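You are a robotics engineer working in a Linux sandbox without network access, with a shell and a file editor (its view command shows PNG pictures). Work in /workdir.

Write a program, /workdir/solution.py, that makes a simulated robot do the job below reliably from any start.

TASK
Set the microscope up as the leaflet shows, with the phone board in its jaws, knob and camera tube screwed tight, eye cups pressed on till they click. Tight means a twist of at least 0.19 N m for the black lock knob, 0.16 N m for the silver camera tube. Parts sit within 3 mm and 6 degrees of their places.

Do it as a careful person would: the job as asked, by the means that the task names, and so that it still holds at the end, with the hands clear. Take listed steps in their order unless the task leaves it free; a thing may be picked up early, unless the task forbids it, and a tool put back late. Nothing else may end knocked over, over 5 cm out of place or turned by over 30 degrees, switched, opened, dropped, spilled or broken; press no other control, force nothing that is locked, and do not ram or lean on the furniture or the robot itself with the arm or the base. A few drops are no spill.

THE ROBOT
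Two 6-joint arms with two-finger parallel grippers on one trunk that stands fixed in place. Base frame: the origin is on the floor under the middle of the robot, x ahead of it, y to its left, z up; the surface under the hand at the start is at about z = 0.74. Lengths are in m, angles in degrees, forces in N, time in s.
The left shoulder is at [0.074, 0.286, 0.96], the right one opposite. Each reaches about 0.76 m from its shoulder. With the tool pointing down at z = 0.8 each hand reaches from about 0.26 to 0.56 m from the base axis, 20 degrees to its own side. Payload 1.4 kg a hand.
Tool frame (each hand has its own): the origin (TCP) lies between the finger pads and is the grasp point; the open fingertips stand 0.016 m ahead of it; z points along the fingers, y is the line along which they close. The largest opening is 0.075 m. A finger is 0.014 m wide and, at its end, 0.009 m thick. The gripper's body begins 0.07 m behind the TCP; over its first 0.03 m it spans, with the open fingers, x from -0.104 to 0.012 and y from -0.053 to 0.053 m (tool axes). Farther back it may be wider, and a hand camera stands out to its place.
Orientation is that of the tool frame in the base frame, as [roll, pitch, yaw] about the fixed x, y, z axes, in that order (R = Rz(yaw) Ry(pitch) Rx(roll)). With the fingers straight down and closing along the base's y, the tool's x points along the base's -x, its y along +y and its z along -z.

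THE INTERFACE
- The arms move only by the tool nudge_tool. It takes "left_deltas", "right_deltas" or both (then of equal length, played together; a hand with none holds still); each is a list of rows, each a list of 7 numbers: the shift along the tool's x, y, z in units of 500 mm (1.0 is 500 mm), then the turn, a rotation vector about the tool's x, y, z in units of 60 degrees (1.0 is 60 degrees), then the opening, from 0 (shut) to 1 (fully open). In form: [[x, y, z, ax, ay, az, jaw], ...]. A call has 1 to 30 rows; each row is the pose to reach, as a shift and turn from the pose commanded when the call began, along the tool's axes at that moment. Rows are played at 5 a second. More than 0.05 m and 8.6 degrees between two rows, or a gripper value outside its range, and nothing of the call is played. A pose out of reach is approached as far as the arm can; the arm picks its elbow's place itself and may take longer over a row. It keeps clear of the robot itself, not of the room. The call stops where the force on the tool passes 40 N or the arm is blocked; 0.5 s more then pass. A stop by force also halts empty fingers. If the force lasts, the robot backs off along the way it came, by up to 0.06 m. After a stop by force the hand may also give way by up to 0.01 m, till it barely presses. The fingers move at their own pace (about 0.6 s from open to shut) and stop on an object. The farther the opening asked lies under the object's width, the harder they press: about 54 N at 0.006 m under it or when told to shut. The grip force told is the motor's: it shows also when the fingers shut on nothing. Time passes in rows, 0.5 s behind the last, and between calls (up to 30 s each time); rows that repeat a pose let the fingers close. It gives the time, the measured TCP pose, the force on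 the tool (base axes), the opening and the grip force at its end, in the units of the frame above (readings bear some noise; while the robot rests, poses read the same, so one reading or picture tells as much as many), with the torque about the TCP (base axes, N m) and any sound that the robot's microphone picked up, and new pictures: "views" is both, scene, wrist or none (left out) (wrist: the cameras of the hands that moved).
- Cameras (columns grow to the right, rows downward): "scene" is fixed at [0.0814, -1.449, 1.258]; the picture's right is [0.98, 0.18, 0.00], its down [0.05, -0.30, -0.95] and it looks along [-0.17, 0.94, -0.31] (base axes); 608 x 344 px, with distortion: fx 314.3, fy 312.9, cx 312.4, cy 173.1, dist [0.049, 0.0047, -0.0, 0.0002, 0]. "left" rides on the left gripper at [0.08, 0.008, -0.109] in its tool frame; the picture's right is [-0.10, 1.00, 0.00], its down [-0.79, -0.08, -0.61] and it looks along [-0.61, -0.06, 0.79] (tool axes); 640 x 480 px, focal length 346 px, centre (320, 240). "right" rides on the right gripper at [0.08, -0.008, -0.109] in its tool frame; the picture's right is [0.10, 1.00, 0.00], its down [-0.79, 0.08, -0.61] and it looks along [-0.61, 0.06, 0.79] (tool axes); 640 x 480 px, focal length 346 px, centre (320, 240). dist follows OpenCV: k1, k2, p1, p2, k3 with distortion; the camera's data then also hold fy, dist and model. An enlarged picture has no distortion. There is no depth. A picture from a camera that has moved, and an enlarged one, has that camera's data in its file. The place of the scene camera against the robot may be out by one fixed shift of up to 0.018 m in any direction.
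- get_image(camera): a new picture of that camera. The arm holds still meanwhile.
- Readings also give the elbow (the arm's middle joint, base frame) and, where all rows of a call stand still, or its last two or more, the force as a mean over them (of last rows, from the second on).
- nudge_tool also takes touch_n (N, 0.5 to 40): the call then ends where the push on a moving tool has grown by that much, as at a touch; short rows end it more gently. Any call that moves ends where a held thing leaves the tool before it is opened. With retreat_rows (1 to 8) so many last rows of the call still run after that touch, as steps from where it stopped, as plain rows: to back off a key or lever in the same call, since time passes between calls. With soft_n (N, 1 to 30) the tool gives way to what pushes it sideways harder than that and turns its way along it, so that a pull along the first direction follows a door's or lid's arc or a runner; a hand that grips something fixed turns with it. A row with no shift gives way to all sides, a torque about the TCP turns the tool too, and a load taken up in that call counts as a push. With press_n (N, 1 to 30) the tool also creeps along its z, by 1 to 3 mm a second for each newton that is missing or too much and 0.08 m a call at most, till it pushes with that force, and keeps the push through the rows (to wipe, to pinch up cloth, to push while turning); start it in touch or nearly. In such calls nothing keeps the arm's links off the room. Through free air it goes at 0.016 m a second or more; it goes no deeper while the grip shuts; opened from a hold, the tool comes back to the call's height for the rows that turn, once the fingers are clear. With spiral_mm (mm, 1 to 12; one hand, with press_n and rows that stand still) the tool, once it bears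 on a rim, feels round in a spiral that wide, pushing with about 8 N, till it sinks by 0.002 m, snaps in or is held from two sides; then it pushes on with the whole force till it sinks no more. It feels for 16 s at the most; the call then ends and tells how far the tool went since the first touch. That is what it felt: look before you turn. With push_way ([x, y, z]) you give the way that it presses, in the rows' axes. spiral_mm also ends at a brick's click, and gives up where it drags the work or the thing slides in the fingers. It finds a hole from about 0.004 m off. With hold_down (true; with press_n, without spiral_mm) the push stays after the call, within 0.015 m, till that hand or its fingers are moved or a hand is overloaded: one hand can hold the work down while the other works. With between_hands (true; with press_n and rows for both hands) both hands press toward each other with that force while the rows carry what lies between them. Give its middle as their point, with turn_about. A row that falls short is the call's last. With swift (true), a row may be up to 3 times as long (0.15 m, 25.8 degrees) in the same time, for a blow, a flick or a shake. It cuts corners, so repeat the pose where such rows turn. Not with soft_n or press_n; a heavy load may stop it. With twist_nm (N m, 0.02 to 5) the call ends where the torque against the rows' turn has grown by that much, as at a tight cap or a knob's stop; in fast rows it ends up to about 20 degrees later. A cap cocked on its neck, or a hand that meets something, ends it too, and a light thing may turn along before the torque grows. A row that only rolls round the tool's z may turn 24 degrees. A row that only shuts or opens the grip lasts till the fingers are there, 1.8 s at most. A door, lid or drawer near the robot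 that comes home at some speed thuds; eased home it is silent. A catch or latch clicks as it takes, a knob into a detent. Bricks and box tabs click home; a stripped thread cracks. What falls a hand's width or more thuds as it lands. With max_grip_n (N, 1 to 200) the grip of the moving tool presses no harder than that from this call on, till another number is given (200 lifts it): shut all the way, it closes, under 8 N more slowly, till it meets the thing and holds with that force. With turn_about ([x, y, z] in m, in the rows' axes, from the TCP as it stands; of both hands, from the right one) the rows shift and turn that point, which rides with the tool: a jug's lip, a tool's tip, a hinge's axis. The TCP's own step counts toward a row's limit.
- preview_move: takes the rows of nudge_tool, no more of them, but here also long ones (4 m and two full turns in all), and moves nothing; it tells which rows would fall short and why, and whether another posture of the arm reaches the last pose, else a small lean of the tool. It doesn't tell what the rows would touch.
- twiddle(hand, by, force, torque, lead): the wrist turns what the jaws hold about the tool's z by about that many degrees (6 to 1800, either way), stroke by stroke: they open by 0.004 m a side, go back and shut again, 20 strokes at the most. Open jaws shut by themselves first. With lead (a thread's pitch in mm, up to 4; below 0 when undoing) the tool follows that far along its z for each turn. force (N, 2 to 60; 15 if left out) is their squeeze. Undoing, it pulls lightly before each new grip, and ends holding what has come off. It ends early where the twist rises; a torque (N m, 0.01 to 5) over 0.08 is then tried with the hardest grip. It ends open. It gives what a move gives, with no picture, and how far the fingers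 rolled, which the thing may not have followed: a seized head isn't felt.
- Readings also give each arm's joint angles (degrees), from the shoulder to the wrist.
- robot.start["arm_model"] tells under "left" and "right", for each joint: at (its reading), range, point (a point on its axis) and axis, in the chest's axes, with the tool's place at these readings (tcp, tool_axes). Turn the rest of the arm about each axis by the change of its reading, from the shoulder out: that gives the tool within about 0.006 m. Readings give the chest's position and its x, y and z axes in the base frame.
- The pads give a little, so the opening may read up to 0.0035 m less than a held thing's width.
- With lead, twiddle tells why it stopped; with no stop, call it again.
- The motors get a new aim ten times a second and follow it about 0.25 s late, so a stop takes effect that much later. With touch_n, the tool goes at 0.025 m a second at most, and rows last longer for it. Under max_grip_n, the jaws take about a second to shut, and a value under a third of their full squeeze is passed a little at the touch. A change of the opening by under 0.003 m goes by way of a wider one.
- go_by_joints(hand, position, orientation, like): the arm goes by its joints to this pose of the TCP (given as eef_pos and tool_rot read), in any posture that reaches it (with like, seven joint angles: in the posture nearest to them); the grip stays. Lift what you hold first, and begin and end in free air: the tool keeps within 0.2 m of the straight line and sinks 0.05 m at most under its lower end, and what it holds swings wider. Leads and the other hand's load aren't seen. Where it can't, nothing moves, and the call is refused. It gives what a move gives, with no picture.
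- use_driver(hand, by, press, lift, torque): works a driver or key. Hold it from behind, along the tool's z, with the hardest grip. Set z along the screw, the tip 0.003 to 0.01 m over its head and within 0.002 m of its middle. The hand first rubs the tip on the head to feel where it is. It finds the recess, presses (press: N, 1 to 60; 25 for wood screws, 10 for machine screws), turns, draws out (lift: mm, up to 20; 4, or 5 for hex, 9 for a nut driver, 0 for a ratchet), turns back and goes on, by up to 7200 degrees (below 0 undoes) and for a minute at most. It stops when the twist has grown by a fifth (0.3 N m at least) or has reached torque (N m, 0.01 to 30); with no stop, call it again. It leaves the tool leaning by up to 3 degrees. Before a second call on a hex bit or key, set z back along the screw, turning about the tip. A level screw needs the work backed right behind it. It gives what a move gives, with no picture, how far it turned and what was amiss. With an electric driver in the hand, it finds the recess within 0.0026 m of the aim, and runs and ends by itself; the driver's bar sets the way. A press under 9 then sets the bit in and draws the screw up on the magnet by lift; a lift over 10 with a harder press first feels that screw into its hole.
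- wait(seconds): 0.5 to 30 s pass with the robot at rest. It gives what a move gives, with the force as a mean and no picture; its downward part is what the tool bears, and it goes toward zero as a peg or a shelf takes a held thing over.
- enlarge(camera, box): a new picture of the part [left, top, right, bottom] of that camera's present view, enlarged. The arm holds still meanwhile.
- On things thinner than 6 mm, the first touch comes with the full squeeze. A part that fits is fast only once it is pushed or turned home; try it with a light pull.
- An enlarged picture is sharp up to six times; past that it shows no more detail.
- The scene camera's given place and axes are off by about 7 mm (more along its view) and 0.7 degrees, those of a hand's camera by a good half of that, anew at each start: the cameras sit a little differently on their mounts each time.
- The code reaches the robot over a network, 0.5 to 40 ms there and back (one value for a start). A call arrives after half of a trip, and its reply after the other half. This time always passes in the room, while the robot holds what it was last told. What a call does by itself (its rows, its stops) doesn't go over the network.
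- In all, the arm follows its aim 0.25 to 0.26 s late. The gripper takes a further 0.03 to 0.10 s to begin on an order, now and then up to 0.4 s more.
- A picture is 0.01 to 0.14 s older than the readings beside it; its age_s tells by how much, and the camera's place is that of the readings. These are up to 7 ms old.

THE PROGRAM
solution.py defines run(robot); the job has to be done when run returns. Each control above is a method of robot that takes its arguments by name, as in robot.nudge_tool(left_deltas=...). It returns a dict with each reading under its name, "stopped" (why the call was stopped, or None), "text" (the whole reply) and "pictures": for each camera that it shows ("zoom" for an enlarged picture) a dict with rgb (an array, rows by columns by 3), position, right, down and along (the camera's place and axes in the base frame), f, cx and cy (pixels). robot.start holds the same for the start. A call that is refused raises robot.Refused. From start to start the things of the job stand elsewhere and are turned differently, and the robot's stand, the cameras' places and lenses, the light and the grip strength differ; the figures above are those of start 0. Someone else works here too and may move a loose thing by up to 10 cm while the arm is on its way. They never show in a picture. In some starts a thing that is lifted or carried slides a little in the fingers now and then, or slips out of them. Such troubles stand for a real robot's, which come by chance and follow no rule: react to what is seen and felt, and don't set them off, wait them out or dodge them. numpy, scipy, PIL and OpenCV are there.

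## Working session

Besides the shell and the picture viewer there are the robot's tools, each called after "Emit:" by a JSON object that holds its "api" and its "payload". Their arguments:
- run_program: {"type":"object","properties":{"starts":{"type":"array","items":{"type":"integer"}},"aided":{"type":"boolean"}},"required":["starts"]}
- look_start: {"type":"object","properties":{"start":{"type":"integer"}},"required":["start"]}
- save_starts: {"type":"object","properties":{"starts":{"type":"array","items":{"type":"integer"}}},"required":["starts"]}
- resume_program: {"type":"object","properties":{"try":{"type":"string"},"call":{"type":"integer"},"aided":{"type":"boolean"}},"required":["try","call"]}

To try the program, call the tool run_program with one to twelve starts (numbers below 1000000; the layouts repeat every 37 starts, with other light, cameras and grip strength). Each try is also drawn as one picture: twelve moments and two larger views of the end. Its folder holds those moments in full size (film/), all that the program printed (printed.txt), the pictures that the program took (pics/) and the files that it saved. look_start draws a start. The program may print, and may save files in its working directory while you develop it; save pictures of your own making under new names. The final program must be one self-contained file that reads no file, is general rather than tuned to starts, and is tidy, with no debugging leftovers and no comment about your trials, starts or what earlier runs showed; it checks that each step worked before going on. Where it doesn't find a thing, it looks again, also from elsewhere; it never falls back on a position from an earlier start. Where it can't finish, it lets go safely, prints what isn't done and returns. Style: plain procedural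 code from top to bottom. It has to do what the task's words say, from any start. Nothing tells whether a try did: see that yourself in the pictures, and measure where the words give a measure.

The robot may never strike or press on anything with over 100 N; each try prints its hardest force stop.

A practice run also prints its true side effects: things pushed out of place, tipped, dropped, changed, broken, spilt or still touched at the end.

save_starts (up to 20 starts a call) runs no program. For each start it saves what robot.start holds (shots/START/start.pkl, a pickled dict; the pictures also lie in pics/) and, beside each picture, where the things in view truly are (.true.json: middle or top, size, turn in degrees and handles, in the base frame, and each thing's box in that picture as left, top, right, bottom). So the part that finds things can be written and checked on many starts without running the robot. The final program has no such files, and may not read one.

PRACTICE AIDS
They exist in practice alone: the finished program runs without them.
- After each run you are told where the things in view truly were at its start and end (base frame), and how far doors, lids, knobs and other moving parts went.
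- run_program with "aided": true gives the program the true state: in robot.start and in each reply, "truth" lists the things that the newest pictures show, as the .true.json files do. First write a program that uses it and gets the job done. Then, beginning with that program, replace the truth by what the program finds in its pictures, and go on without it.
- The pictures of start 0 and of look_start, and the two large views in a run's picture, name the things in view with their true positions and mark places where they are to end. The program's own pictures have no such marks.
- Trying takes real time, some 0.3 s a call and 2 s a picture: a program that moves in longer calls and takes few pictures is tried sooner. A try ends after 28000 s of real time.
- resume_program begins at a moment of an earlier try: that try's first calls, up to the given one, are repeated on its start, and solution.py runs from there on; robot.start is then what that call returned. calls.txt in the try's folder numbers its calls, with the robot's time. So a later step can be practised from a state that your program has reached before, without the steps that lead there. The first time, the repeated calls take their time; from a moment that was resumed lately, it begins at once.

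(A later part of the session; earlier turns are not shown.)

```bash
cd /workdir && cat src/10_math.py src/20_mesh.py src/30_parts.py
```

```text
import functools
import itertools

import cv2
import numpy as np
from scipy.spatial import ConvexHull
from scipy.spatial.transform import Rotation

# ----------------------------------------------------------------------------------------------
# Poses (4 x 4 matrices, metres) and the arms' kinematics (degrees)
# ----------------------------------------------------------------------------------------------

MM = 0.001
TABLE = 0.74
UP = np.array([0.0, 0.0, 1.0])
HANDS = ("left", "right")
SIDE = {"left": 1, "right": -1}
JOINT_LOW = np.array([-100.0, -88.0, 26.0, -88.0, 20.0, -118.0])
JOINT_HIGH = np.array([100.0, 118.0, 175.0, 88.0, 160.0, 118.0])
UPPER_ARM, FOREARM, WRIST_LINK = 0.264, np.array([0.245, 0.0, 0.06]), 0.074
WRIST_TO_TCP = np.array([0.1663, 0.0, -0.044])
NO_LOAD = (0.0, 0.0, 0.0, 0.0)


def norm(v):
    return np.sqrt(np.einsum("...i,...i", v, v))


def unit(v):
    v = np.asarray(v, float)
    return v / np.maximum(norm(v), 1e-12)[..., None]


def pose(rotation=None, place=(0, 0, 0)):
    place = np.asarray(place, float)
    m = np.zeros(np.broadcast_shapes(place.shape[:-1], np.shape(rotation)[:-2]) + (4, 4))
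    m[..., :3, :3] = np.eye(3) if rotation is None else rotation
    m[..., :3, 3] = place
    m[..., 3, 3] = 1
    return m


def shift(x=0.0, y=0.0, z=0.0):
    return pose(None, np.stack(np.broadcast_arrays(x, y, z), -1))


def mm(x=0.0, y=0.0, z=0.0):
    return shift(x * MM, y * MM, z * MM)


def crosser(v):
    return np.array([[0, -v[2], v[1]], [v[2], 0, -v[0]], [-v[1], v[0], 0]])


def turn(axis, degrees):
    k = crosser(np.eye(3)["xyz".index(axis)] if isinstance(axis, str) else unit(axis))
    a = np.radians(degrees)[..., None, None]
    return pose(np.eye(3) + np.sin(a) * k + (1 - np.cos(a)) * (k @ k))


def inverse(m):
    back = np.swapaxes(m[..., :3, :3], -1, -2)
    return pose(back, -(back @ m[..., :3, 3:])[..., 0])


def apply(m, points):
    """Points as one pose, or each of many poses, carries them."""
    place = m[..., :3, 3]
    return np.asarray(points, float) @ np.swapaxes(m[..., :3, :3], -1, -2) + \
        (place[..., None, :] if np.ndim(points) > 1 else place)


def from_twist(twist):
    return pose(cv2.Rodrigues(np.array(twist[3:], float))[0], twist[:3])


def to_twist(m):
    return np.r_[m[:3, 3], Rotation.from_matrix(m[:3, :3]).as_rotvec()]


def adjoint(m):
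    """Turns a small motion in the axes of a pose into the same motion in the axes around it."""
    a = np.zeros((6, 6))
    a[:3, :3] = a[3:, 3:] = m[:3, :3]
    a[:3, 3:] = crosser(m[:3, 3]) @ m[:3, :3]
    return a


def angle_of(m):
    return np.degrees(np.arccos(np.clip((m[..., 0, 0] + m[..., 1, 1] + m[..., 2, 2] - 1) / 2, -1, 1)))


def angle_between(a, b):
    return np.degrees(np.arccos(np.clip((unit(a) * unit(b)).sum(-1), -1, 1)))


def heading(m):
    return np.degrees(np.arctan2(m[1, 0], m[0, 0]))


def shoulder_of(hand):
    return shift(0.06, 0.3 * SIDE[hand], 0.96)


def link_frames(hand, q):
    """The frames of the six links and of the tool, for one or many sets of joint angles."""
    s, q = SIDE[hand], np.moveaxis(np.asarray(q, float), -1, 0)
    steps = (shoulder_of(hand) @ turn("z", -s * q[0]),
             shift(0.02) @ turn("y", q[1]),
             shift(z=UPPER_ARM) @ turn("y", q[2] - 90),
             shift(*FOREARM) @ turn("y", q[3]),
             shift(WRIST_LINK) @ turn("z", s * (q[4] - 90)),
             turn("x", -s * q[5]),
             shift(*WRIST_TO_TCP) @ turn("y", 90))
    frames = [steps[0]]
    for step in steps[1:]:
        frames.append(frames[-1] @ step)
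    return frames


def forward(hand, q):
    return link_frames(hand, q)[-1]


def joint_motions(hand, q):
    """The motion that a radian of each joint gives, as columns in the base frame, and the links' frames."""
    s, f = SIDE[hand], np.array(link_frames(hand, q))
    axes = np.array([-s * f[0, :3, 2], f[1, :3, 1], f[2, :3, 1], f[3, :3, 1], s * f[4, :3, 2], -s * f[5, :3, 0]])
    return np.c_[np.cross(f[:6, :3, 3], axes), axes].T, f


def weight_torques(hand, q, load=NO_LOAD):
    """The torques (N m) that the arm's own weight and a load (kg, and its centre in the tool's frame) put on the joints."""
    motions, f = joint_motions(hand, q)
    masses = ((1, 1.4, f[1:3, :3, 3].mean(0)), (2, 1.0, f[2:4, :3, 3].mean(0)), (3, 0.5, f[4, :3, 3]),
              (5, 0.9, apply(f[6], [-0.04, 0, -0.1])), (5, load[0], apply(f[6], load[1:])))
    return sum((np.arange(6) <= last) * (np.r_[-UP, np.cross(at, -UP)] @ motions) * 9.81 * kg for last, kg, at in masses)


def joints_for(hand, tools):
    """Joint angles for one or many tool poses; a pose out of reach gives a straight elbow."""
    s = SIDE[hand]
    rot = tools[..., :3, :3]
    wrist = tools[..., :3, 3] + rot @ [WRIST_TO_TCP[2], 0, -WRIST_TO_TCP[0]] - shoulder_of(hand)[:3, 3]
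    swing = np.arctan2(wrist[..., 1], wrist[..., 0])
    cos, sin = np.cos(swing)[..., None], np.sin(swing)[..., None]
    out = cos * rot[..., 0, :] + sin * rot[..., 1, :]
    across = cos * rot[..., 1, :] - sin * rot[..., 0, :]
    yaw = np.arcsin(np.clip(across[..., 2], -1, 1))
    pitch = (np.arctan2(-rot[..., 2, 2], out[..., 2]) + np.pi / 2) % (2 * np.pi) - np.pi / 2
    roll = np.arctan2(across[..., 0], across[..., 1])
    r = np.hypot(wrist[..., 0], wrist[..., 1]) - 0.02 - WRIST_LINK * np.cos(pitch)
    h = wrist[..., 2] + WRIST_LINK * np.sin(pitch)
    d, a, b = np.maximum(np.hypot(r, h), 1e-3), UPPER_ARM, norm(FOREARM)
    bend = np.arccos(np.clip((d * d - a * a - b * b) / (2 * a * b), -1, 1))
    shoulder = np.arctan2(r, h) - np.arccos(np.clip((a * a + d * d - b * b) / (2 * a * d), -1, 1))
    elbow = bend + np.arctan2(FOREARM[2], FOREARM[0])
    return np.degrees(np.stack([-s * swing, shoulder, elbow, pitch - shoulder - elbow + np.pi / 2,
                                np.pi / 2 + s * yaw, -s * roll], -1))


def slack_of(q):
    """How many degrees joint angles keep from the arm's limits and from its stretched postures."""
    return np.minimum(q - JOINT_LOW, JOINT_HIGH - q).min(-1)


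# ----------------------------------------------------------------------------------------------
# Shapes: every thing is a few lofts of quadrilaterals, given in millimetres
# ----------------------------------------------------------------------------------------------

COLOURS = {
    "table": (200, 200, 196), "white": (195, 195, 188), "silver": (155, 155, 153), "steel": (110, 110, 107),
    "black": (30, 30, 31), "rubber": (52, 54, 55), "foam": (72, 73, 76), "hand": (42, 42, 42),
    "hole": (85, 85, 82), "blue": (45, 68, 113), "yellow": (168, 130, 14), "red": (135, 42, 38),
    "brown": (131, 66, 37), "green": (38, 76, 46), "beige": (138, 135, 105), "print": (60, 68, 98),
    "card": (140, 112, 75), "slate": (62, 68, 73),
}
PAINT = {name: index for index, name in enumerate(COLOURS)}
PALETTE = np.array(list(COLOURS.values()), float)


def loft(rings, paints, at=None, solid=None):
    """A skin through rings of points. The rings run anticlockwise and follow the outline upward outside."""
    rings = np.array(rings, float) * MM
    at = np.eye(4) if at is None else at
    paints = [paints] * (len(rings) - 1) if isinstance(paints, str) else paints
    return {"rings": apply(at, rings), "paints": [PAINT[p] for p in paints], "solid": solid and (at, *solid)}


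def lathe(outline, paints, at=None, sides=28):
    """A round piece from its outline of (radius, height)."""
    a = np.arange(sides) * 2 * np.pi / sides
    rings = [np.c_[r * np.cos(a), r * np.sin(a), np.full(sides, z)] for r, z in outline]
    r, z = np.array(outline, float).T * MM
    return loft(rings, paints, at, ("round", np.array([r.max(), r.max()]), z.min(), z.max()))


def prism(outline, paints, at=None, corner=0.0, steps=4):
    """A square-cut piece from its outline of (half width, half depth, height), with rounded corners if asked."""
    widest = max(o[0] for o in outline)
    rings = []
    for hx, hy, z in outline:
        r = max(corner - (widest - hx), 0.0)
        ring = []
        for k, (sx, sy) in enumerate(((1, 1), (-1, 1), (-1, -1), (1, -1))):
            for a in np.radians(90 * k + np.linspace(0, 90, steps + 1 if corner else 1)):
                ring.append((sx * (hx - r) + r * np.cos(a), sy * (hy - r) + r * np.sin(a), z))
        rings.append(ring)
    hx, hy, z = np.array(outline, float).T * MM
    return loft(rings, paints, at, ("square", np.array([hx.max(), hy.max()]), z.min(), z.max()))


def block(hx, hy, low, high, paint, at=None, bevel=0.0, corner=0.0, steps=4):
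    side = [(hx, hy, low), (hx, hy, high)]
    if bevel:
        side = [(hx - bevel, hy - bevel, low), (hx, hy, low + bevel), (hx, hy, high - bevel),
                (hx - bevel, hy - bevel, high)]
    return prism([(0, 0, low)] + side + [(0, 0, high)], paint, at, corner, steps)


def drum(r, low, high, paint, at=None, bevel=0.0, sides=28):
    side = [(r - bevel, low), (r, low + bevel), (r, high - bevel), (r - bevel, high)] if bevel else [(r, low), (r, high)]
    return lathe([(0, low)] + side + [(0, high)], paint, at, sides)


def collar(hx, hy, wall, low, high, lead, deep, paint, at=None):
    """A square socket whose mouth widens by lead over the last deep millimetres."""
    ix, iy = hx - wall, hy - wall
    return prism([(ix, iy, low), (hx, hy, low), (hx, hy, high), (ix + lead, iy + lead, high),
                  (ix, iy, high - deep), (ix, iy, low)], paint, at)


def patch(hx, hy, z, paint, at=None, sides=0):
    """A flat mark, or the mouth of a hole, on a face."""
    flat = lathe([(hx, z + 0.02), (0, z + 0.02)], paint, at, sides) if sides else \
        prism([(hx, hy, z + 0.02), (0, 0, z + 0.02)], paint, at)
    return dict(flat, solid=None)


def build(pieces):
    """Faces, edges, surface points and plain solids of a thing."""
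    points, faces, paints, edges, sides = [], [], [], [], []
    for piece in pieces:
        count, n = piece["rings"].shape[:2]
        first_point, first_face = sum(map(len, points)), sum(map(len, faces))
        points.append(piece["rings"].reshape(-1, 3))
        here = first_point + np.arange(count * n).reshape(count, n)
        ahead = np.roll(here, -1, 1)
        band = first_face + np.arange((count - 1) * n).reshape(count - 1, n)
        faces.append(np.stack([here[:-1], ahead[:-1], ahead[1:], here[1:]], -1).reshape(-1, 4))
        paints.append(np.repeat(piece["paints"], n))
        closed = np.allclose(piece["rings"][0], piece["rings"][-1])
        none = np.full((1, n), -1)
        below, above = np.vstack([band[-1:] if closed else none, band]), np.vstack([band, none])
        last = count - closed
        edges += [np.stack([here, ahead], -1)[:last].reshape(-1, 2), np.stack([here[:-1], here[1:]], -1).reshape(-1, 2)]
        sides += [np.stack([below, above], -1)[:last].reshape(-1, 2), np.stack([np.roll(band, 1, 1), band], -1).reshape(-1, 2)]
    points, faces, paints, edges, sides = map(np.concatenate, (points, faces, paints, edges, sides))
    corners = points[faces]
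    normals = np.cross(corners[:, 2] - corners[:, 0], corners[:, 3] - corners[:, 1])
    areas, normals = norm(normals) / 2, unit(normals)
    rim = sides.min(1) < 0
    sides[rim] = sides[rim].max(1)[:, None]
    bend = (normals[sides[:, 0]] * normals[sides[:, 1]]).sum(1)
    sharp = rim | (bend < np.cos(np.radians(25))) | (paints[sides[:, 0]] != paints[sides[:, 1]])
    keep = (norm(points[edges[:, 0]] - points[edges[:, 1]]) > 1e-6) & (sharp | (bend < 0.9999))
    low, high = points.min(0), points.max(0)
    triangles = np.concatenate([corners[:, [0, 1, 2]], corners[:, [0, 2, 3]]])
    centre = np.average(triangles.sum(1) / 4, 0, np.linalg.det(triangles))
    rng = np.random.default_rng(0)
    picked = rng.choice(len(faces), 400, p=areas / areas.sum())
    s, t = rng.random((2, 400, 1))
    c = corners[picked]
    skin = (c[:, 0] * (1 - s) + c[:, 1] * s) * (1 - t) + (c[:, 3] * (1 - s) + c[:, 2] * s) * t
    return {"points": points, "faces": faces, "normals": normals, "paints": paints, "edges": edges[keep],
            "sides": sides[keep], "sharp": sharp[keep], "middle": (low + high) / 2, "radius": norm(high - low) / 2,
            "centre": centre, "skin": skin, "skin_faces": picked, "solids": [p["solid"] for p in pieces if p["solid"]]}


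FINGER = ((-64, -75, 20), (-45.8, -57.5, 19.7), (-10.1, -29.4, 6.6), (4.4, -17.5, 4.6), (16.3, -4.4, 2.7))
LAMP_HEAD = mm(0, -29.2, 67.2) @ turn("x", 127.5)
BODY_HEAD = mm(0, -41.2, 117.7) @ turn("x", 25)


def extrude(profile, low, high, paint, at):
    """A profile in x and z, drawn out along y."""
    middle = np.mean(profile, 0)
    rings = [[(*middle, -high)] * len(profile), [(*p, -high) for p in profile],
             [(*p, -low) for p in profile], [(*middle, -low)] * len(profile)]
    return loft(rings, paint, at @ turn("x", 90))


def base_pieces():
    pieces = [block(95, 103.5, 0, 20, "blue", bevel=1.8, corner=14),
              collar(23.1, 20.1, 7.7, 20, 66, 2.5, 2.3, "blue", mm(0, 71.5))]
    for s in (1, -1):
        pieces.append(collar(10.6, 10.6, 4.2, 20, 38, 1.9, 2.2, "black", mm(s * 72, 33.5)))
        for t in (1, -1):
            pieces.append(block(1.85, 5, 20, 24.2, "black", mm(s * 57.45, -33.5 + t * 23.6)))
            pieces.append(block(6.85, 1.85, 20, 24.2, "black", mm(s * 52.45, -33.5 + t * 30.45)))
    return pieces


def plate_pieces():
    return [block(55, 28, 0, 10, "white", corner=2.5, steps=2)] + [patch(4.3, 4.3, 10, "hole", mm(x)) for x in (42, -42)]


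def jaw_pieces():
    stop = [(18.5, 18), (23, 18), (23, 23.3), (20.9, 23.3), (18.5, 21)]
    return [block(4, 4, 0, 9.8, "silver", mm(-2.6), bevel=0.8), block(10, 23, 9, 18, "brown"),
            dict(extrude([(-10, 18), (4, 18), (4, 23.4), (0.5, 27), (-10, 27)], -23, 23, "brown", mm()),
                 solid=block(7, 23, 18, 27, "brown", mm(-3))["solid"]),
            extrude(stop, -10, -4, "brown", turn("z", 90)), extrude(stop, 4, 10, "brown", turn("z", -90))]


def board_pieces():
    return [block(34.5, 18, 0, 1, "green", corner=1.2, steps=1), block(14.8, 17.2, 1, 4, "beige", mm(-7)),
            block(7, 10, 1, 3, "black", mm(19, 4))]


def lamp_pieces():
    return [block(6, 6, 0, 18, "silver", bevel=1), block(9, 9, 17, 45.2, "black", bevel=1.4, corner=1.41, steps=1),
            drum(3.5, 45, 66.5, "silver", sides=8), drum(3.5, 0, 18, "silver", mm(z=66.5) @ turn("x", 53), sides=8),
            lathe([(0, -19.7), (5, -19.7), (8, -14.7), (8, 0), (0, 0)], "black", LAMP_HEAD, 20)]


def column_pieces():
    return [prism([(0, 0, 0), (12.7, 9.7, 0), (15, 12, 2.3), (15, 12, 143.8), (12.7, 9.7, 146), (0, 0, 146)], "silver"),
            drum(4, 146, 154, "steel", sides=16)]


def sleeve_pieces():
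    return [collar(23, 20, 7.5, 0, 48, 2.4, 2.2, "black")]


def arm_pieces():
    ring = [(27.5, 0), (35, 0), (35, 19.7), (30.5, 19.7), (27.5, 16.7), (27.5, 0)]
    pieces = [collar(23.1, 20.1, 7.7, 0, 50, 2.5, 2.3, "blue"), lathe(ring, "blue", mm(0, -105), 36),
              block(15, 27, 0, 18.6, "blue", mm(0, -47))]
    for s in (1, -1):
        pieces.append(drum(15.6, 23, 37.2, "black", mm(z=28) @ turn("y", 90 * s), bevel=1, sides=20))
        pieces.append(block(2.6, 5, 18.6, 29.5, "blue", mm(s * 11.2, -58)))
    return pieces


def knob_pieces():
    return [drum(18.3, 0.5, 17.5, "black")]


def body_pieces():
    head = BODY_HEAD
    pieces = [drum(27, 0, 46, "black", bevel=1.5, sides=36),
              prism([(0, 0, 44), (28, 37, 44), (28, 37, 84.4), (23.4, 32.4, 89), (0, 0, 89)], "yellow", mm(0, 3), corner=10.3),
              block(8, 8, 44.8, 53, "yellow", mm(0, 44)), block(46, 15.8, -40.7, -23.5, "yellow", head, corner=15.2),
              drum(12.3, 89, 95.5, "yellow", mm(0, 20)), drum(12.3, 95.5, 97.5, "silver", mm(0, 20)),
              patch(9, 9, 97.5, "black", mm(0, 20), sides=24)]
    for s in (1, -1):
        pieces.append(lathe([(12, -23.5), (15.1, -23.5), (15.1, 0), (13.7, 0), (12, -2), (12, -23.5)],
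                            ["steel"] * 4 + ["black"], head @ mm(s * 30)))
        pieces.append(patch(4, 22.2, 28, "blue", mm(0, 3.5, 61.1) @ turn("y", 90 * s)))
    return pieces


def tube_pieces():
    return [lathe([(11.9, 0), (16.9, 0), (16.9, 34), (13.7, 34), (11.9, 31.8), (11.9, 0)], "silver")]


def camera_pieces():
    return [drum(11.5, 0, 21, "silver", bevel=1.5), drum(21, 20, 56, "red", bevel=2.5), patch(14, 14, 56, "black", sides=28)]


def eyepiece_pieces():
    barrel = [(0, 22), (15, 22), (15, 29.3), (15, 32.7), (15, 45.5), (12, 45.5), (12, 50.7), (10.7, 52), (0, 52)]
    return [drum(11.5, 0, 23, "silver", bevel=2), lathe(barrel, ["black"] * 2 + ["white"] + ["black"] * 5)]


def cup_pieces():
    return [lathe([(12.3, 0), (17, 0), (17, 15), (14.8, 15), (12.3, 12.5), (12.3, 0)], "rubber")]


def finger_pieces(width):
    """The two fingers at this opening, in the tool's frame."""
    pieces = []
    for s in (1, -1):
        rings = []
        for z, back, thick in FINGER:
            inner = width / MM / 2 + 0.0377 * (12.5 - z)
            ring = [(6.2, inner + thick, z), (back, inner + thick, z), (back, inner, z), (6.2, inner, z)]
            rings.append([(x, s * y, z) for x, y, z in ring[::s]])
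        pieces.append(loft([[np.mean(rings[0], 0)] * 4] + rings + [[np.mean(rings[-1], 0)] * 4], "hand"))
    return pieces


def palm_pieces():
    return [block(58, 60, -100, -60, "hand", mm(-46)), drum(32, -200, -100, "hand", mm(-44), sides=8)]
```

```bash
cd /workdir && cat src/35_kinds.py src/40_fit.py
```

```text
# The tray's holes: the kinds that can stand in each, its place, its half sizes and how high such a thing's foot is.
TRAY_HOLES = [(("column",), (0, 85), (15.4, 12.4), 5)] + [(("lamp",), (x, 85), (6.4, 6.4), 5) for x in (-80, 80)] + \
    [(("eyepiece", "camera"), (x, 0), (11.9, 0), 5) for x in (-80, 0, 80)] + \
    [(("jaw",), (x, -80), (4.3, 4.3), 12) for x in (-45, 45)]
STAND_HEIGHT = 12


def tray_pieces():
    return [block(110, 115, 0, 21, "foam")] + \
        [patch(*half, 21, "black", mm(*at), sides=0 if half[1] else 16) for _, at, half, _ in TRAY_HOLES]


def leaflet_pieces():
    sheet = turn("x", 60) @ mm(z=-4)
    return [block(210, 148.5, 0, 4, "white", sheet @ mm(0, 148.5)), patch(32, 35, 4, "print", sheet @ mm(137.5, 47))] + \
        [patch(31, 0, 4, "print", sheet @ mm(*at) @ np.diag([1, 0.55, 1, 1]), sides=4) for at in ((2, 30), (-159, 215))]


def carton_pieces():
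    return [block(150, 90, 0, 170, "card"), patch(125, 55, 90, "white", mm(8, 0, 85) @ turn("x", 90))]


def box_pieces():
    return [block(55, 65, 0, 70, "slate", bevel=2, corner=5, steps=2), block(42, 30, 70, 71, "white", mm(0, -60))]


def stand_pieces():
    return [block(41, 24, 0, 4, "silver"), block(25, 7, 4, STAND_HEIGHT, "silver")]


# For each kind: its pieces, into how many turns about its own z it looks the same, and its mass in kg.
ROUND = 24
KINDS = {
    "base": (base_pieces, 1, 1.5), "tray": (tray_pieces, 1, 0), "leaflet": (leaflet_pieces, 1, 0),
    "carton": (carton_pieces, 1, 0), "box": (box_pieces, 1, 0), "stand": (stand_pieces, 2, 0),
    "plate": (plate_pieces, 2, 0.07), "jaw": (jaw_pieces, 1, 0.02), "board": (board_pieces, 1, 0.01),
    "lamp": (lamp_pieces, 1, 0.04), "column": (column_pieces, 2, 0.24), "sleeve": (sleeve_pieces, 2, 0.09),
    "arm": (arm_pieces, 1, 0.25), "knob": (knob_pieces, ROUND, 0.03), "body": (body_pieces, 1, 0.64),
    "tube": (tube_pieces, ROUND, 0.03), "camera": (camera_pieces, ROUND, 0.06),
    "eyepiece": (eyepiece_pieces, ROUND, 0.04), "cup": (cup_pieces, ROUND, 0.01),
}
BYSTANDERS = ("leaflet", "carton", "box")
LANDMARKS = set(KINDS) - {"stand", *BYSTANDERS}
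TOP_HEAVY = ("jaw", "lamp")
PAIRS = ("jaw", "lamp", "eyepiece", "cup")


@functools.cache
def shape_of(kind):
    return build(KINDS[kind][0]())


@functools.cache
def fingers_at(tenths):
    return build(finger_pieces(tenths * MM / 10))


@functools.cache
def palm_shape():
    return build(palm_pieces())


def likenesses(kind):
    """The turns about its own z that leave a thing looking the same."""
    return turn("z", np.arange(KINDS[kind][1]) * 360 / KINDS[kind][1])


@functools.cache
def rest_poses(kind, firmness=0):
    """The ways in which a thing can lie on a flat surface and stand a tip by so many degrees, upright first."""
    shape, centre = shape_of(kind), shape_of(kind)["centre"]
    planes = np.unique(ConvexHull(shape["points"]).equations.round(5), axis=0)
    heights = -planes[:, :3] @ centre - planes[:, 3]
    downs, rests = [], []
    for k in np.argsort(planes[:, 2] + heights * 1e-3):
        down = unit(planes[k, :3])
        others = planes[angle_between(planes[:, :3], down) > 0.5]
        slants = np.sin(np.radians(angle_between(others[:, :3], down)))
        margin = (-(others[:, :3] @ (centre + down * heights[k]) + others[:, 3]) / np.maximum(slants, 1e-6)).min()
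        steady = margin > heights[k] * np.tan(np.radians(firmness)) - 1e-5
        if steady and all(angle_between(likenesses(kind)[:, :3, :3] @ down, old).min() > 12 for old in downs):
            downs.append(down)
            axis = np.cross(down, -UP)
            lying = turn(axis if norm(axis) > 1e-4 else "x", angle_between(down, -UP))
            middle = apply(lying, shape["middle"])
            rests.append(shift(-middle[0], -middle[1], -apply(lying, shape["points"])[:, 2].min()) @ lying)
    return rests


# ----------------------------------------------------------------------------------------------
# Seeing: the shapes' edges are laid over a picture and pulled onto the edges found there
# ----------------------------------------------------------------------------------------------

def make_view(picture, camera):
    """A picture with its camera's pose. Colours are kept as brightness and two colour differences."""
    rgb = picture["rgb"].astype(np.float32)
    return {"rgb": picture["rgb"], "tones": cv2.GaussianBlur(tones_of(rgb), (0, 0), 0.7), "camera": camera,
            "f": float(picture["f"]), "centre": np.array([picture["cx"], picture["cy"]], float) - 0.5,
            "size": np.array(rgb.shape[1::-1])}


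def tones_of(rgb):
    mix = np.array([[0.333, 0.6, -0.35], [0.334, -0.6, -0.35], [0.333, 0.0, 0.7]], np.float32)
    return (np.sqrt(rgb + 6) * 20).astype(np.float32) @ mix


def project(view, local):
    return local[..., :2] / np.maximum(local[..., 2:], 1e-3) * view["f"] + view["centre"]


def rays_of(view, pixels):
    return np.concatenate([(pixels - view["centre"]) / view["f"], np.ones(pixels.shape[:-1] + (1,))], -1)


def in_frame(view, pixels, border=3):
    (x, y), (width, height) = np.moveaxis(pixels, -1, 0), view["size"] - 1
    return np.minimum(np.minimum(x, width - x), np.minimum(y, height - y)) >= border


def sample(image, pixels):
    flat = pixels.reshape(len(pixels), -1, 2).astype(np.float32)
    values = cv2.remap(image, flat, None, cv2.INTER_LINEAR, borderMode=cv2.BORDER_REPLICATE)
    return values.reshape(pixels.shape[:-1] + image.shape[2:])


def cast(scene, rays):
    """Depth, paint, normal and owner of what each ray meets first; scene lists (shape, pose in the camera)."""
    depth, paint = np.full(len(rays), np.inf), np.full(len(rays), PAINT["table"])
    normal, owner = np.zeros((len(rays), 3)), np.full(len(rays), -1)
    ways = unit(rays)
    for index, (shape, at) in enumerate(scene):
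        middle = apply(at, shape["middle"])
        near = np.flatnonzero(middle @ middle - np.maximum(ways @ middle, 0) ** 2 < shape["radius"] ** 2)
        if not len(near):
            continue
        corners, normals = apply(at, shape["points"])[shape["faces"]], shape["normals"] @ at[:3, :3].T
        offsets = (normals * corners[:, 0]).sum(1)
        front = np.flatnonzero(offsets < 0)
        walls = np.cross(corners[front], np.roll(corners[front], -1, 1)).astype(np.float32)
        some = rays[near].astype(np.float32)
        inside = some @ walls[:, 0].T <= 0
        for k in (1, 2, 3):
            inside &= some @ walls[:, k].T <= 0
        ray, face = np.nonzero(inside)
        ray, face = near[ray], front[face]
        hit = offsets[face] / np.minimum((rays[ray] * normals[face]).sum(1), -1e-9)
        np.minimum.at(depth, ray, hit)
        first = hit == depth[ray]
        ray, face = ray[first], face[first]
        paint[ray], normal[ray], owner[ray] = shape["paints"][face], normals[face], index
    return depth, paint, normal, owner


def outline(view, scene, index, most=350):
    """Points along the visible edges of one member of the scene, with the change of colour due across them."""
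    shape, at = scene[index]
    points = apply(at, shape["points"])
    front = ((shape["normals"] @ at[:3, :3].T) * points[shape["faces"][:, 0]]).sum(1) < 0
    a, b = front[shape["sides"]].T
    ends = points[shape["edges"]]
    flat = project(view, ends)
    outside = ((flat < 0).all(1) | (flat > view["size"]).all(1)).any(1)
    edges = np.flatnonzero(((a != b) | (a & shape["sharp"])) & (ends[..., 2] > 0.02).all(1) & ~outside)
    lengths = np.minimum(norm(flat[edges, 1] - flat[edges, 0]), 900)
    if lengths.sum() < 12:
        return None
    run = np.cumsum(lengths)
    gap = max(2.0, run[-1] / (2.5 * most))
    marks = np.arange(0.7, run[-1], gap)
    which = np.searchsorted(run, marks)
    edges, part = edges[which], 1 - (run[which] - marks) / lengths[which]
    local = ends[edges, 0] + part[:, None] * (ends[edges, 1] - ends[edges, 0])
    pixels = project(view, local)
    across = unit(flat[edges, 1] - flat[edges, 0])[:, ::-1] * [1, -1]
    keep = in_frame(view, pixels)
    if keep.sum() < 6:
        return None
    edges, part, local, pixels, across = (v[keep] for v in (edges, part, local, pixels, across))
    wide = 2 + 0.0015 * view["f"] / np.maximum(local[:, 2:], 0.05)
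    probes = np.stack([pixels, pixels - 1.2 * across, pixels + 1.2 * across, pixels - wide * across, pixels + wide * across])
    depth, paint, normal, owner = (v.reshape(5, len(pixels), *v.shape[1:])
                                   for v in cast(scene, rays_of(view, probes).reshape(-1, 3)))
    clear = depth[0] > local[:, 2] - 0.0006
    seam = (paint[1] == paint[2]) & ((normal[1] * normal[2]).sum(1) > 0.93) & \
        (np.abs(np.minimum(depth[1], 9) - np.minimum(depth[2], 9)) < 0.004)
    hidden = ((owner != index) & (depth < local[:, 2] - 0.002))[1:].any(0)
    if shape["paints"][0] == PAINT["hand"]:
        hidden |= (owner[1] == owner[2]) | (apply(inverse(at), local)[:, 2] < -0.045)
    else:
        hidden |= (paint[1:] == PAINT["hand"]).any(0) & np.isin(paint[1:3], (PAINT["black"], PAINT["hand"])).all(0)
    keep = clear & ~seam & ~hidden & (owner[1:3] == index).any(0)
    if keep.sum() < 6:
        return None
    tones = tones_of(PALETTE)
    return {"points": apply(inverse(at), local[keep]), "pixels": pixels[keep], "across": across[keep],
            "change": (tones[paint[2]] - tones[paint[1]])[keep], "edges": edges[keep], "part": part[keep],
            "border": (owner[1] != owner[2])[keep], "length": keep.sum() * gap,
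            "shown": keep.sum() / (keep | (hidden & ~seam)).sum() * in_frame(view, project(view, points), 0).mean()}


def edge_strength(slopes, change):
    """How well slopes of colour across an edge agree with the change that is due there."""
    due = norm(change)[:, None]
    along = (slopes * unit(change)[:, None]).sum(-1)
    size = norm(slopes)
    return np.where(due > 45, np.maximum(along, 0) * np.clip(along / (size + 1e-6), 0, 1), size)


def find_edges(view, line, reach):
    """For each outline point, the three best edges within reach across it: their offsets and their worth."""
    steps = np.arange(-reach - 2, reach + 3.0)
    along = line["across"][:, ::-1] * [1, -1]
    spots = line["pixels"][:, None] + steps[:, None] * line["across"][:, None]
    profile = sum(sample(view["tones"], spots + k * along[:, None]) for k in (-1.5, 0, 1.5)) / 3
    strength = edge_strength((profile[:, 2:] - profile[:, :-2]) / 2, line["change"])
    before, peak, after = strength[:, :-2], strength[:, 1:-1], strength[:, 2:]
    offsets = steps[2:-2] + 0.5 * (after - before) / np.maximum(2 * peak - before - after, 1e-6)
    enough = np.maximum(0.06 * norm(line["change"]), 2.5)[:, None]
    worth = np.where((peak > before) & (peak >= after) & (peak > 0.9) & in_frame(view, spots[:, 2:-2], 1),
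                     peak ** 2 / (peak ** 2 + enough ** 2), 0)
    best = np.argsort(-worth, 1)[:, :3]
    return np.clip(np.take_along_axis(offsets, best, 1), -99, 99), np.take_along_axis(worth, best, 1)


def find_shift(view, line, reach, doubt):
    """The shift of the whole outline that meets the most edges, told in the form of find_edges."""
    step = max(2, int(reach / 12))
    slopes = cv2.GaussianBlur(view["tones"], (0, 0), 0.6 * step)
    right, down = (cv2.Sobel(slopes, -1, *order, scale=step / 8) for order in ((1, 0), (0, 1)))
    grid = np.arange(-(reach // step), reach // step + 1) * step
    shifts = np.stack(np.meshgrid(grid, grid), -1).reshape(-1, 2)
    few = slice(None, None, len(line["pixels"]) // 120 + 1)
    spots, across, change = line["pixels"][few, None] + shifts, line["across"][few, None], line["change"][few]
    strength = edge_strength(sample(right, spots) * across[..., :1] + sample(down, spots) * across[..., 1:], change)
    enough = np.maximum(0.1 * norm(change), 3)[:, None]
    met = np.where(in_frame(view, spots), strength / (strength + enough), 0.15)
    score = np.average(met, 0, sureness(change)) - 0.01 * (norm(shifts) / doubt) ** 2
    return (line["across"] @ shifts[score.argmax()])[:, None], np.ones((len(line["pixels"]), 1))


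def sureness(change):
    """Edges between two colours are sure to show; those between faces of one colour may not."""
    return np.clip(norm(change) / 90, 0.3, 1)


def edge_slopes(view, line, at):
    """How the outline's points move across their edges for a small motion of the thing in its own axes."""
    local = apply(at, line["points"])
    pull = np.c_[line["across"], -(line["across"] * local[:, :2]).sum(1) / local[:, 2]] * view["f"] / local[:, 2:]
    own = pull @ at[:3, :3]
    return np.c_[own, np.cross(line["points"], own)]


def edge_misses(view, line, at, found, scale):
    """Each outline point's miss in pixels to the edge that suits it best, and the weight of that pair."""
    moved = ((project(view, apply(at, line["points"])) - line["pixels"]) * line["across"]).sum(1)
    misses = found[0] - moved[:, None]
    weights = found[1] / (1 + (misses / scale) ** 2) ** 2
    pick = weights.argmax(1)[:, None]
    return np.take_along_axis(misses, pick, 1)[:, 0], np.take_along_axis(weights, pick, 1)[:, 0]


def match(view, scene, index, spread, most=200):
    """Fits one member of the scene, whose pose is known to within spread, to the picture's edges."""
    shape, start = scene[index]
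    scene, at, prior = list(scene), start, np.linalg.inv(spread)
    line = outline(view, scene, index, most // 2)
    if line is None:
        return None
    slopes = edge_slopes(view, line, at)
    doubt = np.sqrt(np.percentile(((slopes @ spread) * slopes).sum(1), 80))
    grain = np.hypot(0.7, 0.00025 * view["f"] / max(apply(at, shape["middle"])[2], 0.05))
    stages = [(0, 6)] * int(doubt > 2.5 * grain) + [(18, 8)] * int(doubt > 10 * grain) + \
        [(8, 4)] * int(doubt > 1.5 * grain) + [(4, 2), (2.5, 1.2)]
    for reach, scale in stages:
        found = find_edges(view, line, round(reach * grain)) if reach else \
            find_shift(view, line, int(min(3 * doubt, 130)), doubt)
        for _ in range(4):
            miss, weight = edge_misses(view, line, at, found, scale * grain)
            slopes = edge_slopes(view, line, at)
            trust = weight * min(1, 70 / len(miss)) / (0.6 * scale * grain) ** 2
            information, pull = slopes.T @ (slopes * trust[:, None]), slopes.T @ (trust * miss)
            step = np.linalg.solve(information + prior, pull - prior @ to_twist(inverse(start) @ at))
            at = at @ from_twist(step)
        scene[index] = shape, at
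        line = outline(view, scene, index, most)
        if line is None:
            return None
    weight = edge_misses(view, line, at, find_edges(view, line, round(2.5 * grain)), 2 * grain)[1]
    moved = to_twist(inverse(start) @ at)
    softer = np.linalg.inv(np.eye(6) + information @ model_spread(shape, at))
    tempered = np.linalg.solve(softer @ information + prior, softer @ (information + prior) @ moved)
    slid = norm(project(view, apply(at, line["points"])) - project(view, apply(start, line["points"]))).mean()
    return {"at": at, "information": softer @ information, "moved": tempered, "surprise": np.sqrt(tempered @ prior @ tempered),
            "fit": np.average(weight, weights=sureness(line["change"])), "shown": line["shown"],
            "length": line["length"], "slid": slid}


def model_spread(shape, at):
    """How far a fit is out because the shape is not quite the thing's; its distance, told by its size, is out most."""
    middle = apply(at, shape["middle"])
    spread = np.diag([0.0001 ** 2] * 3 + [(0.00025 / shape["radius"]) ** 2] * 3)
    spread[:3, :3] += np.outer(middle, middle) * (0.0004 / shape["radius"]) ** 2
    to_own = adjoint(inverse(at) @ pose(None, middle))
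    return to_own @ spread @ to_own.T
```

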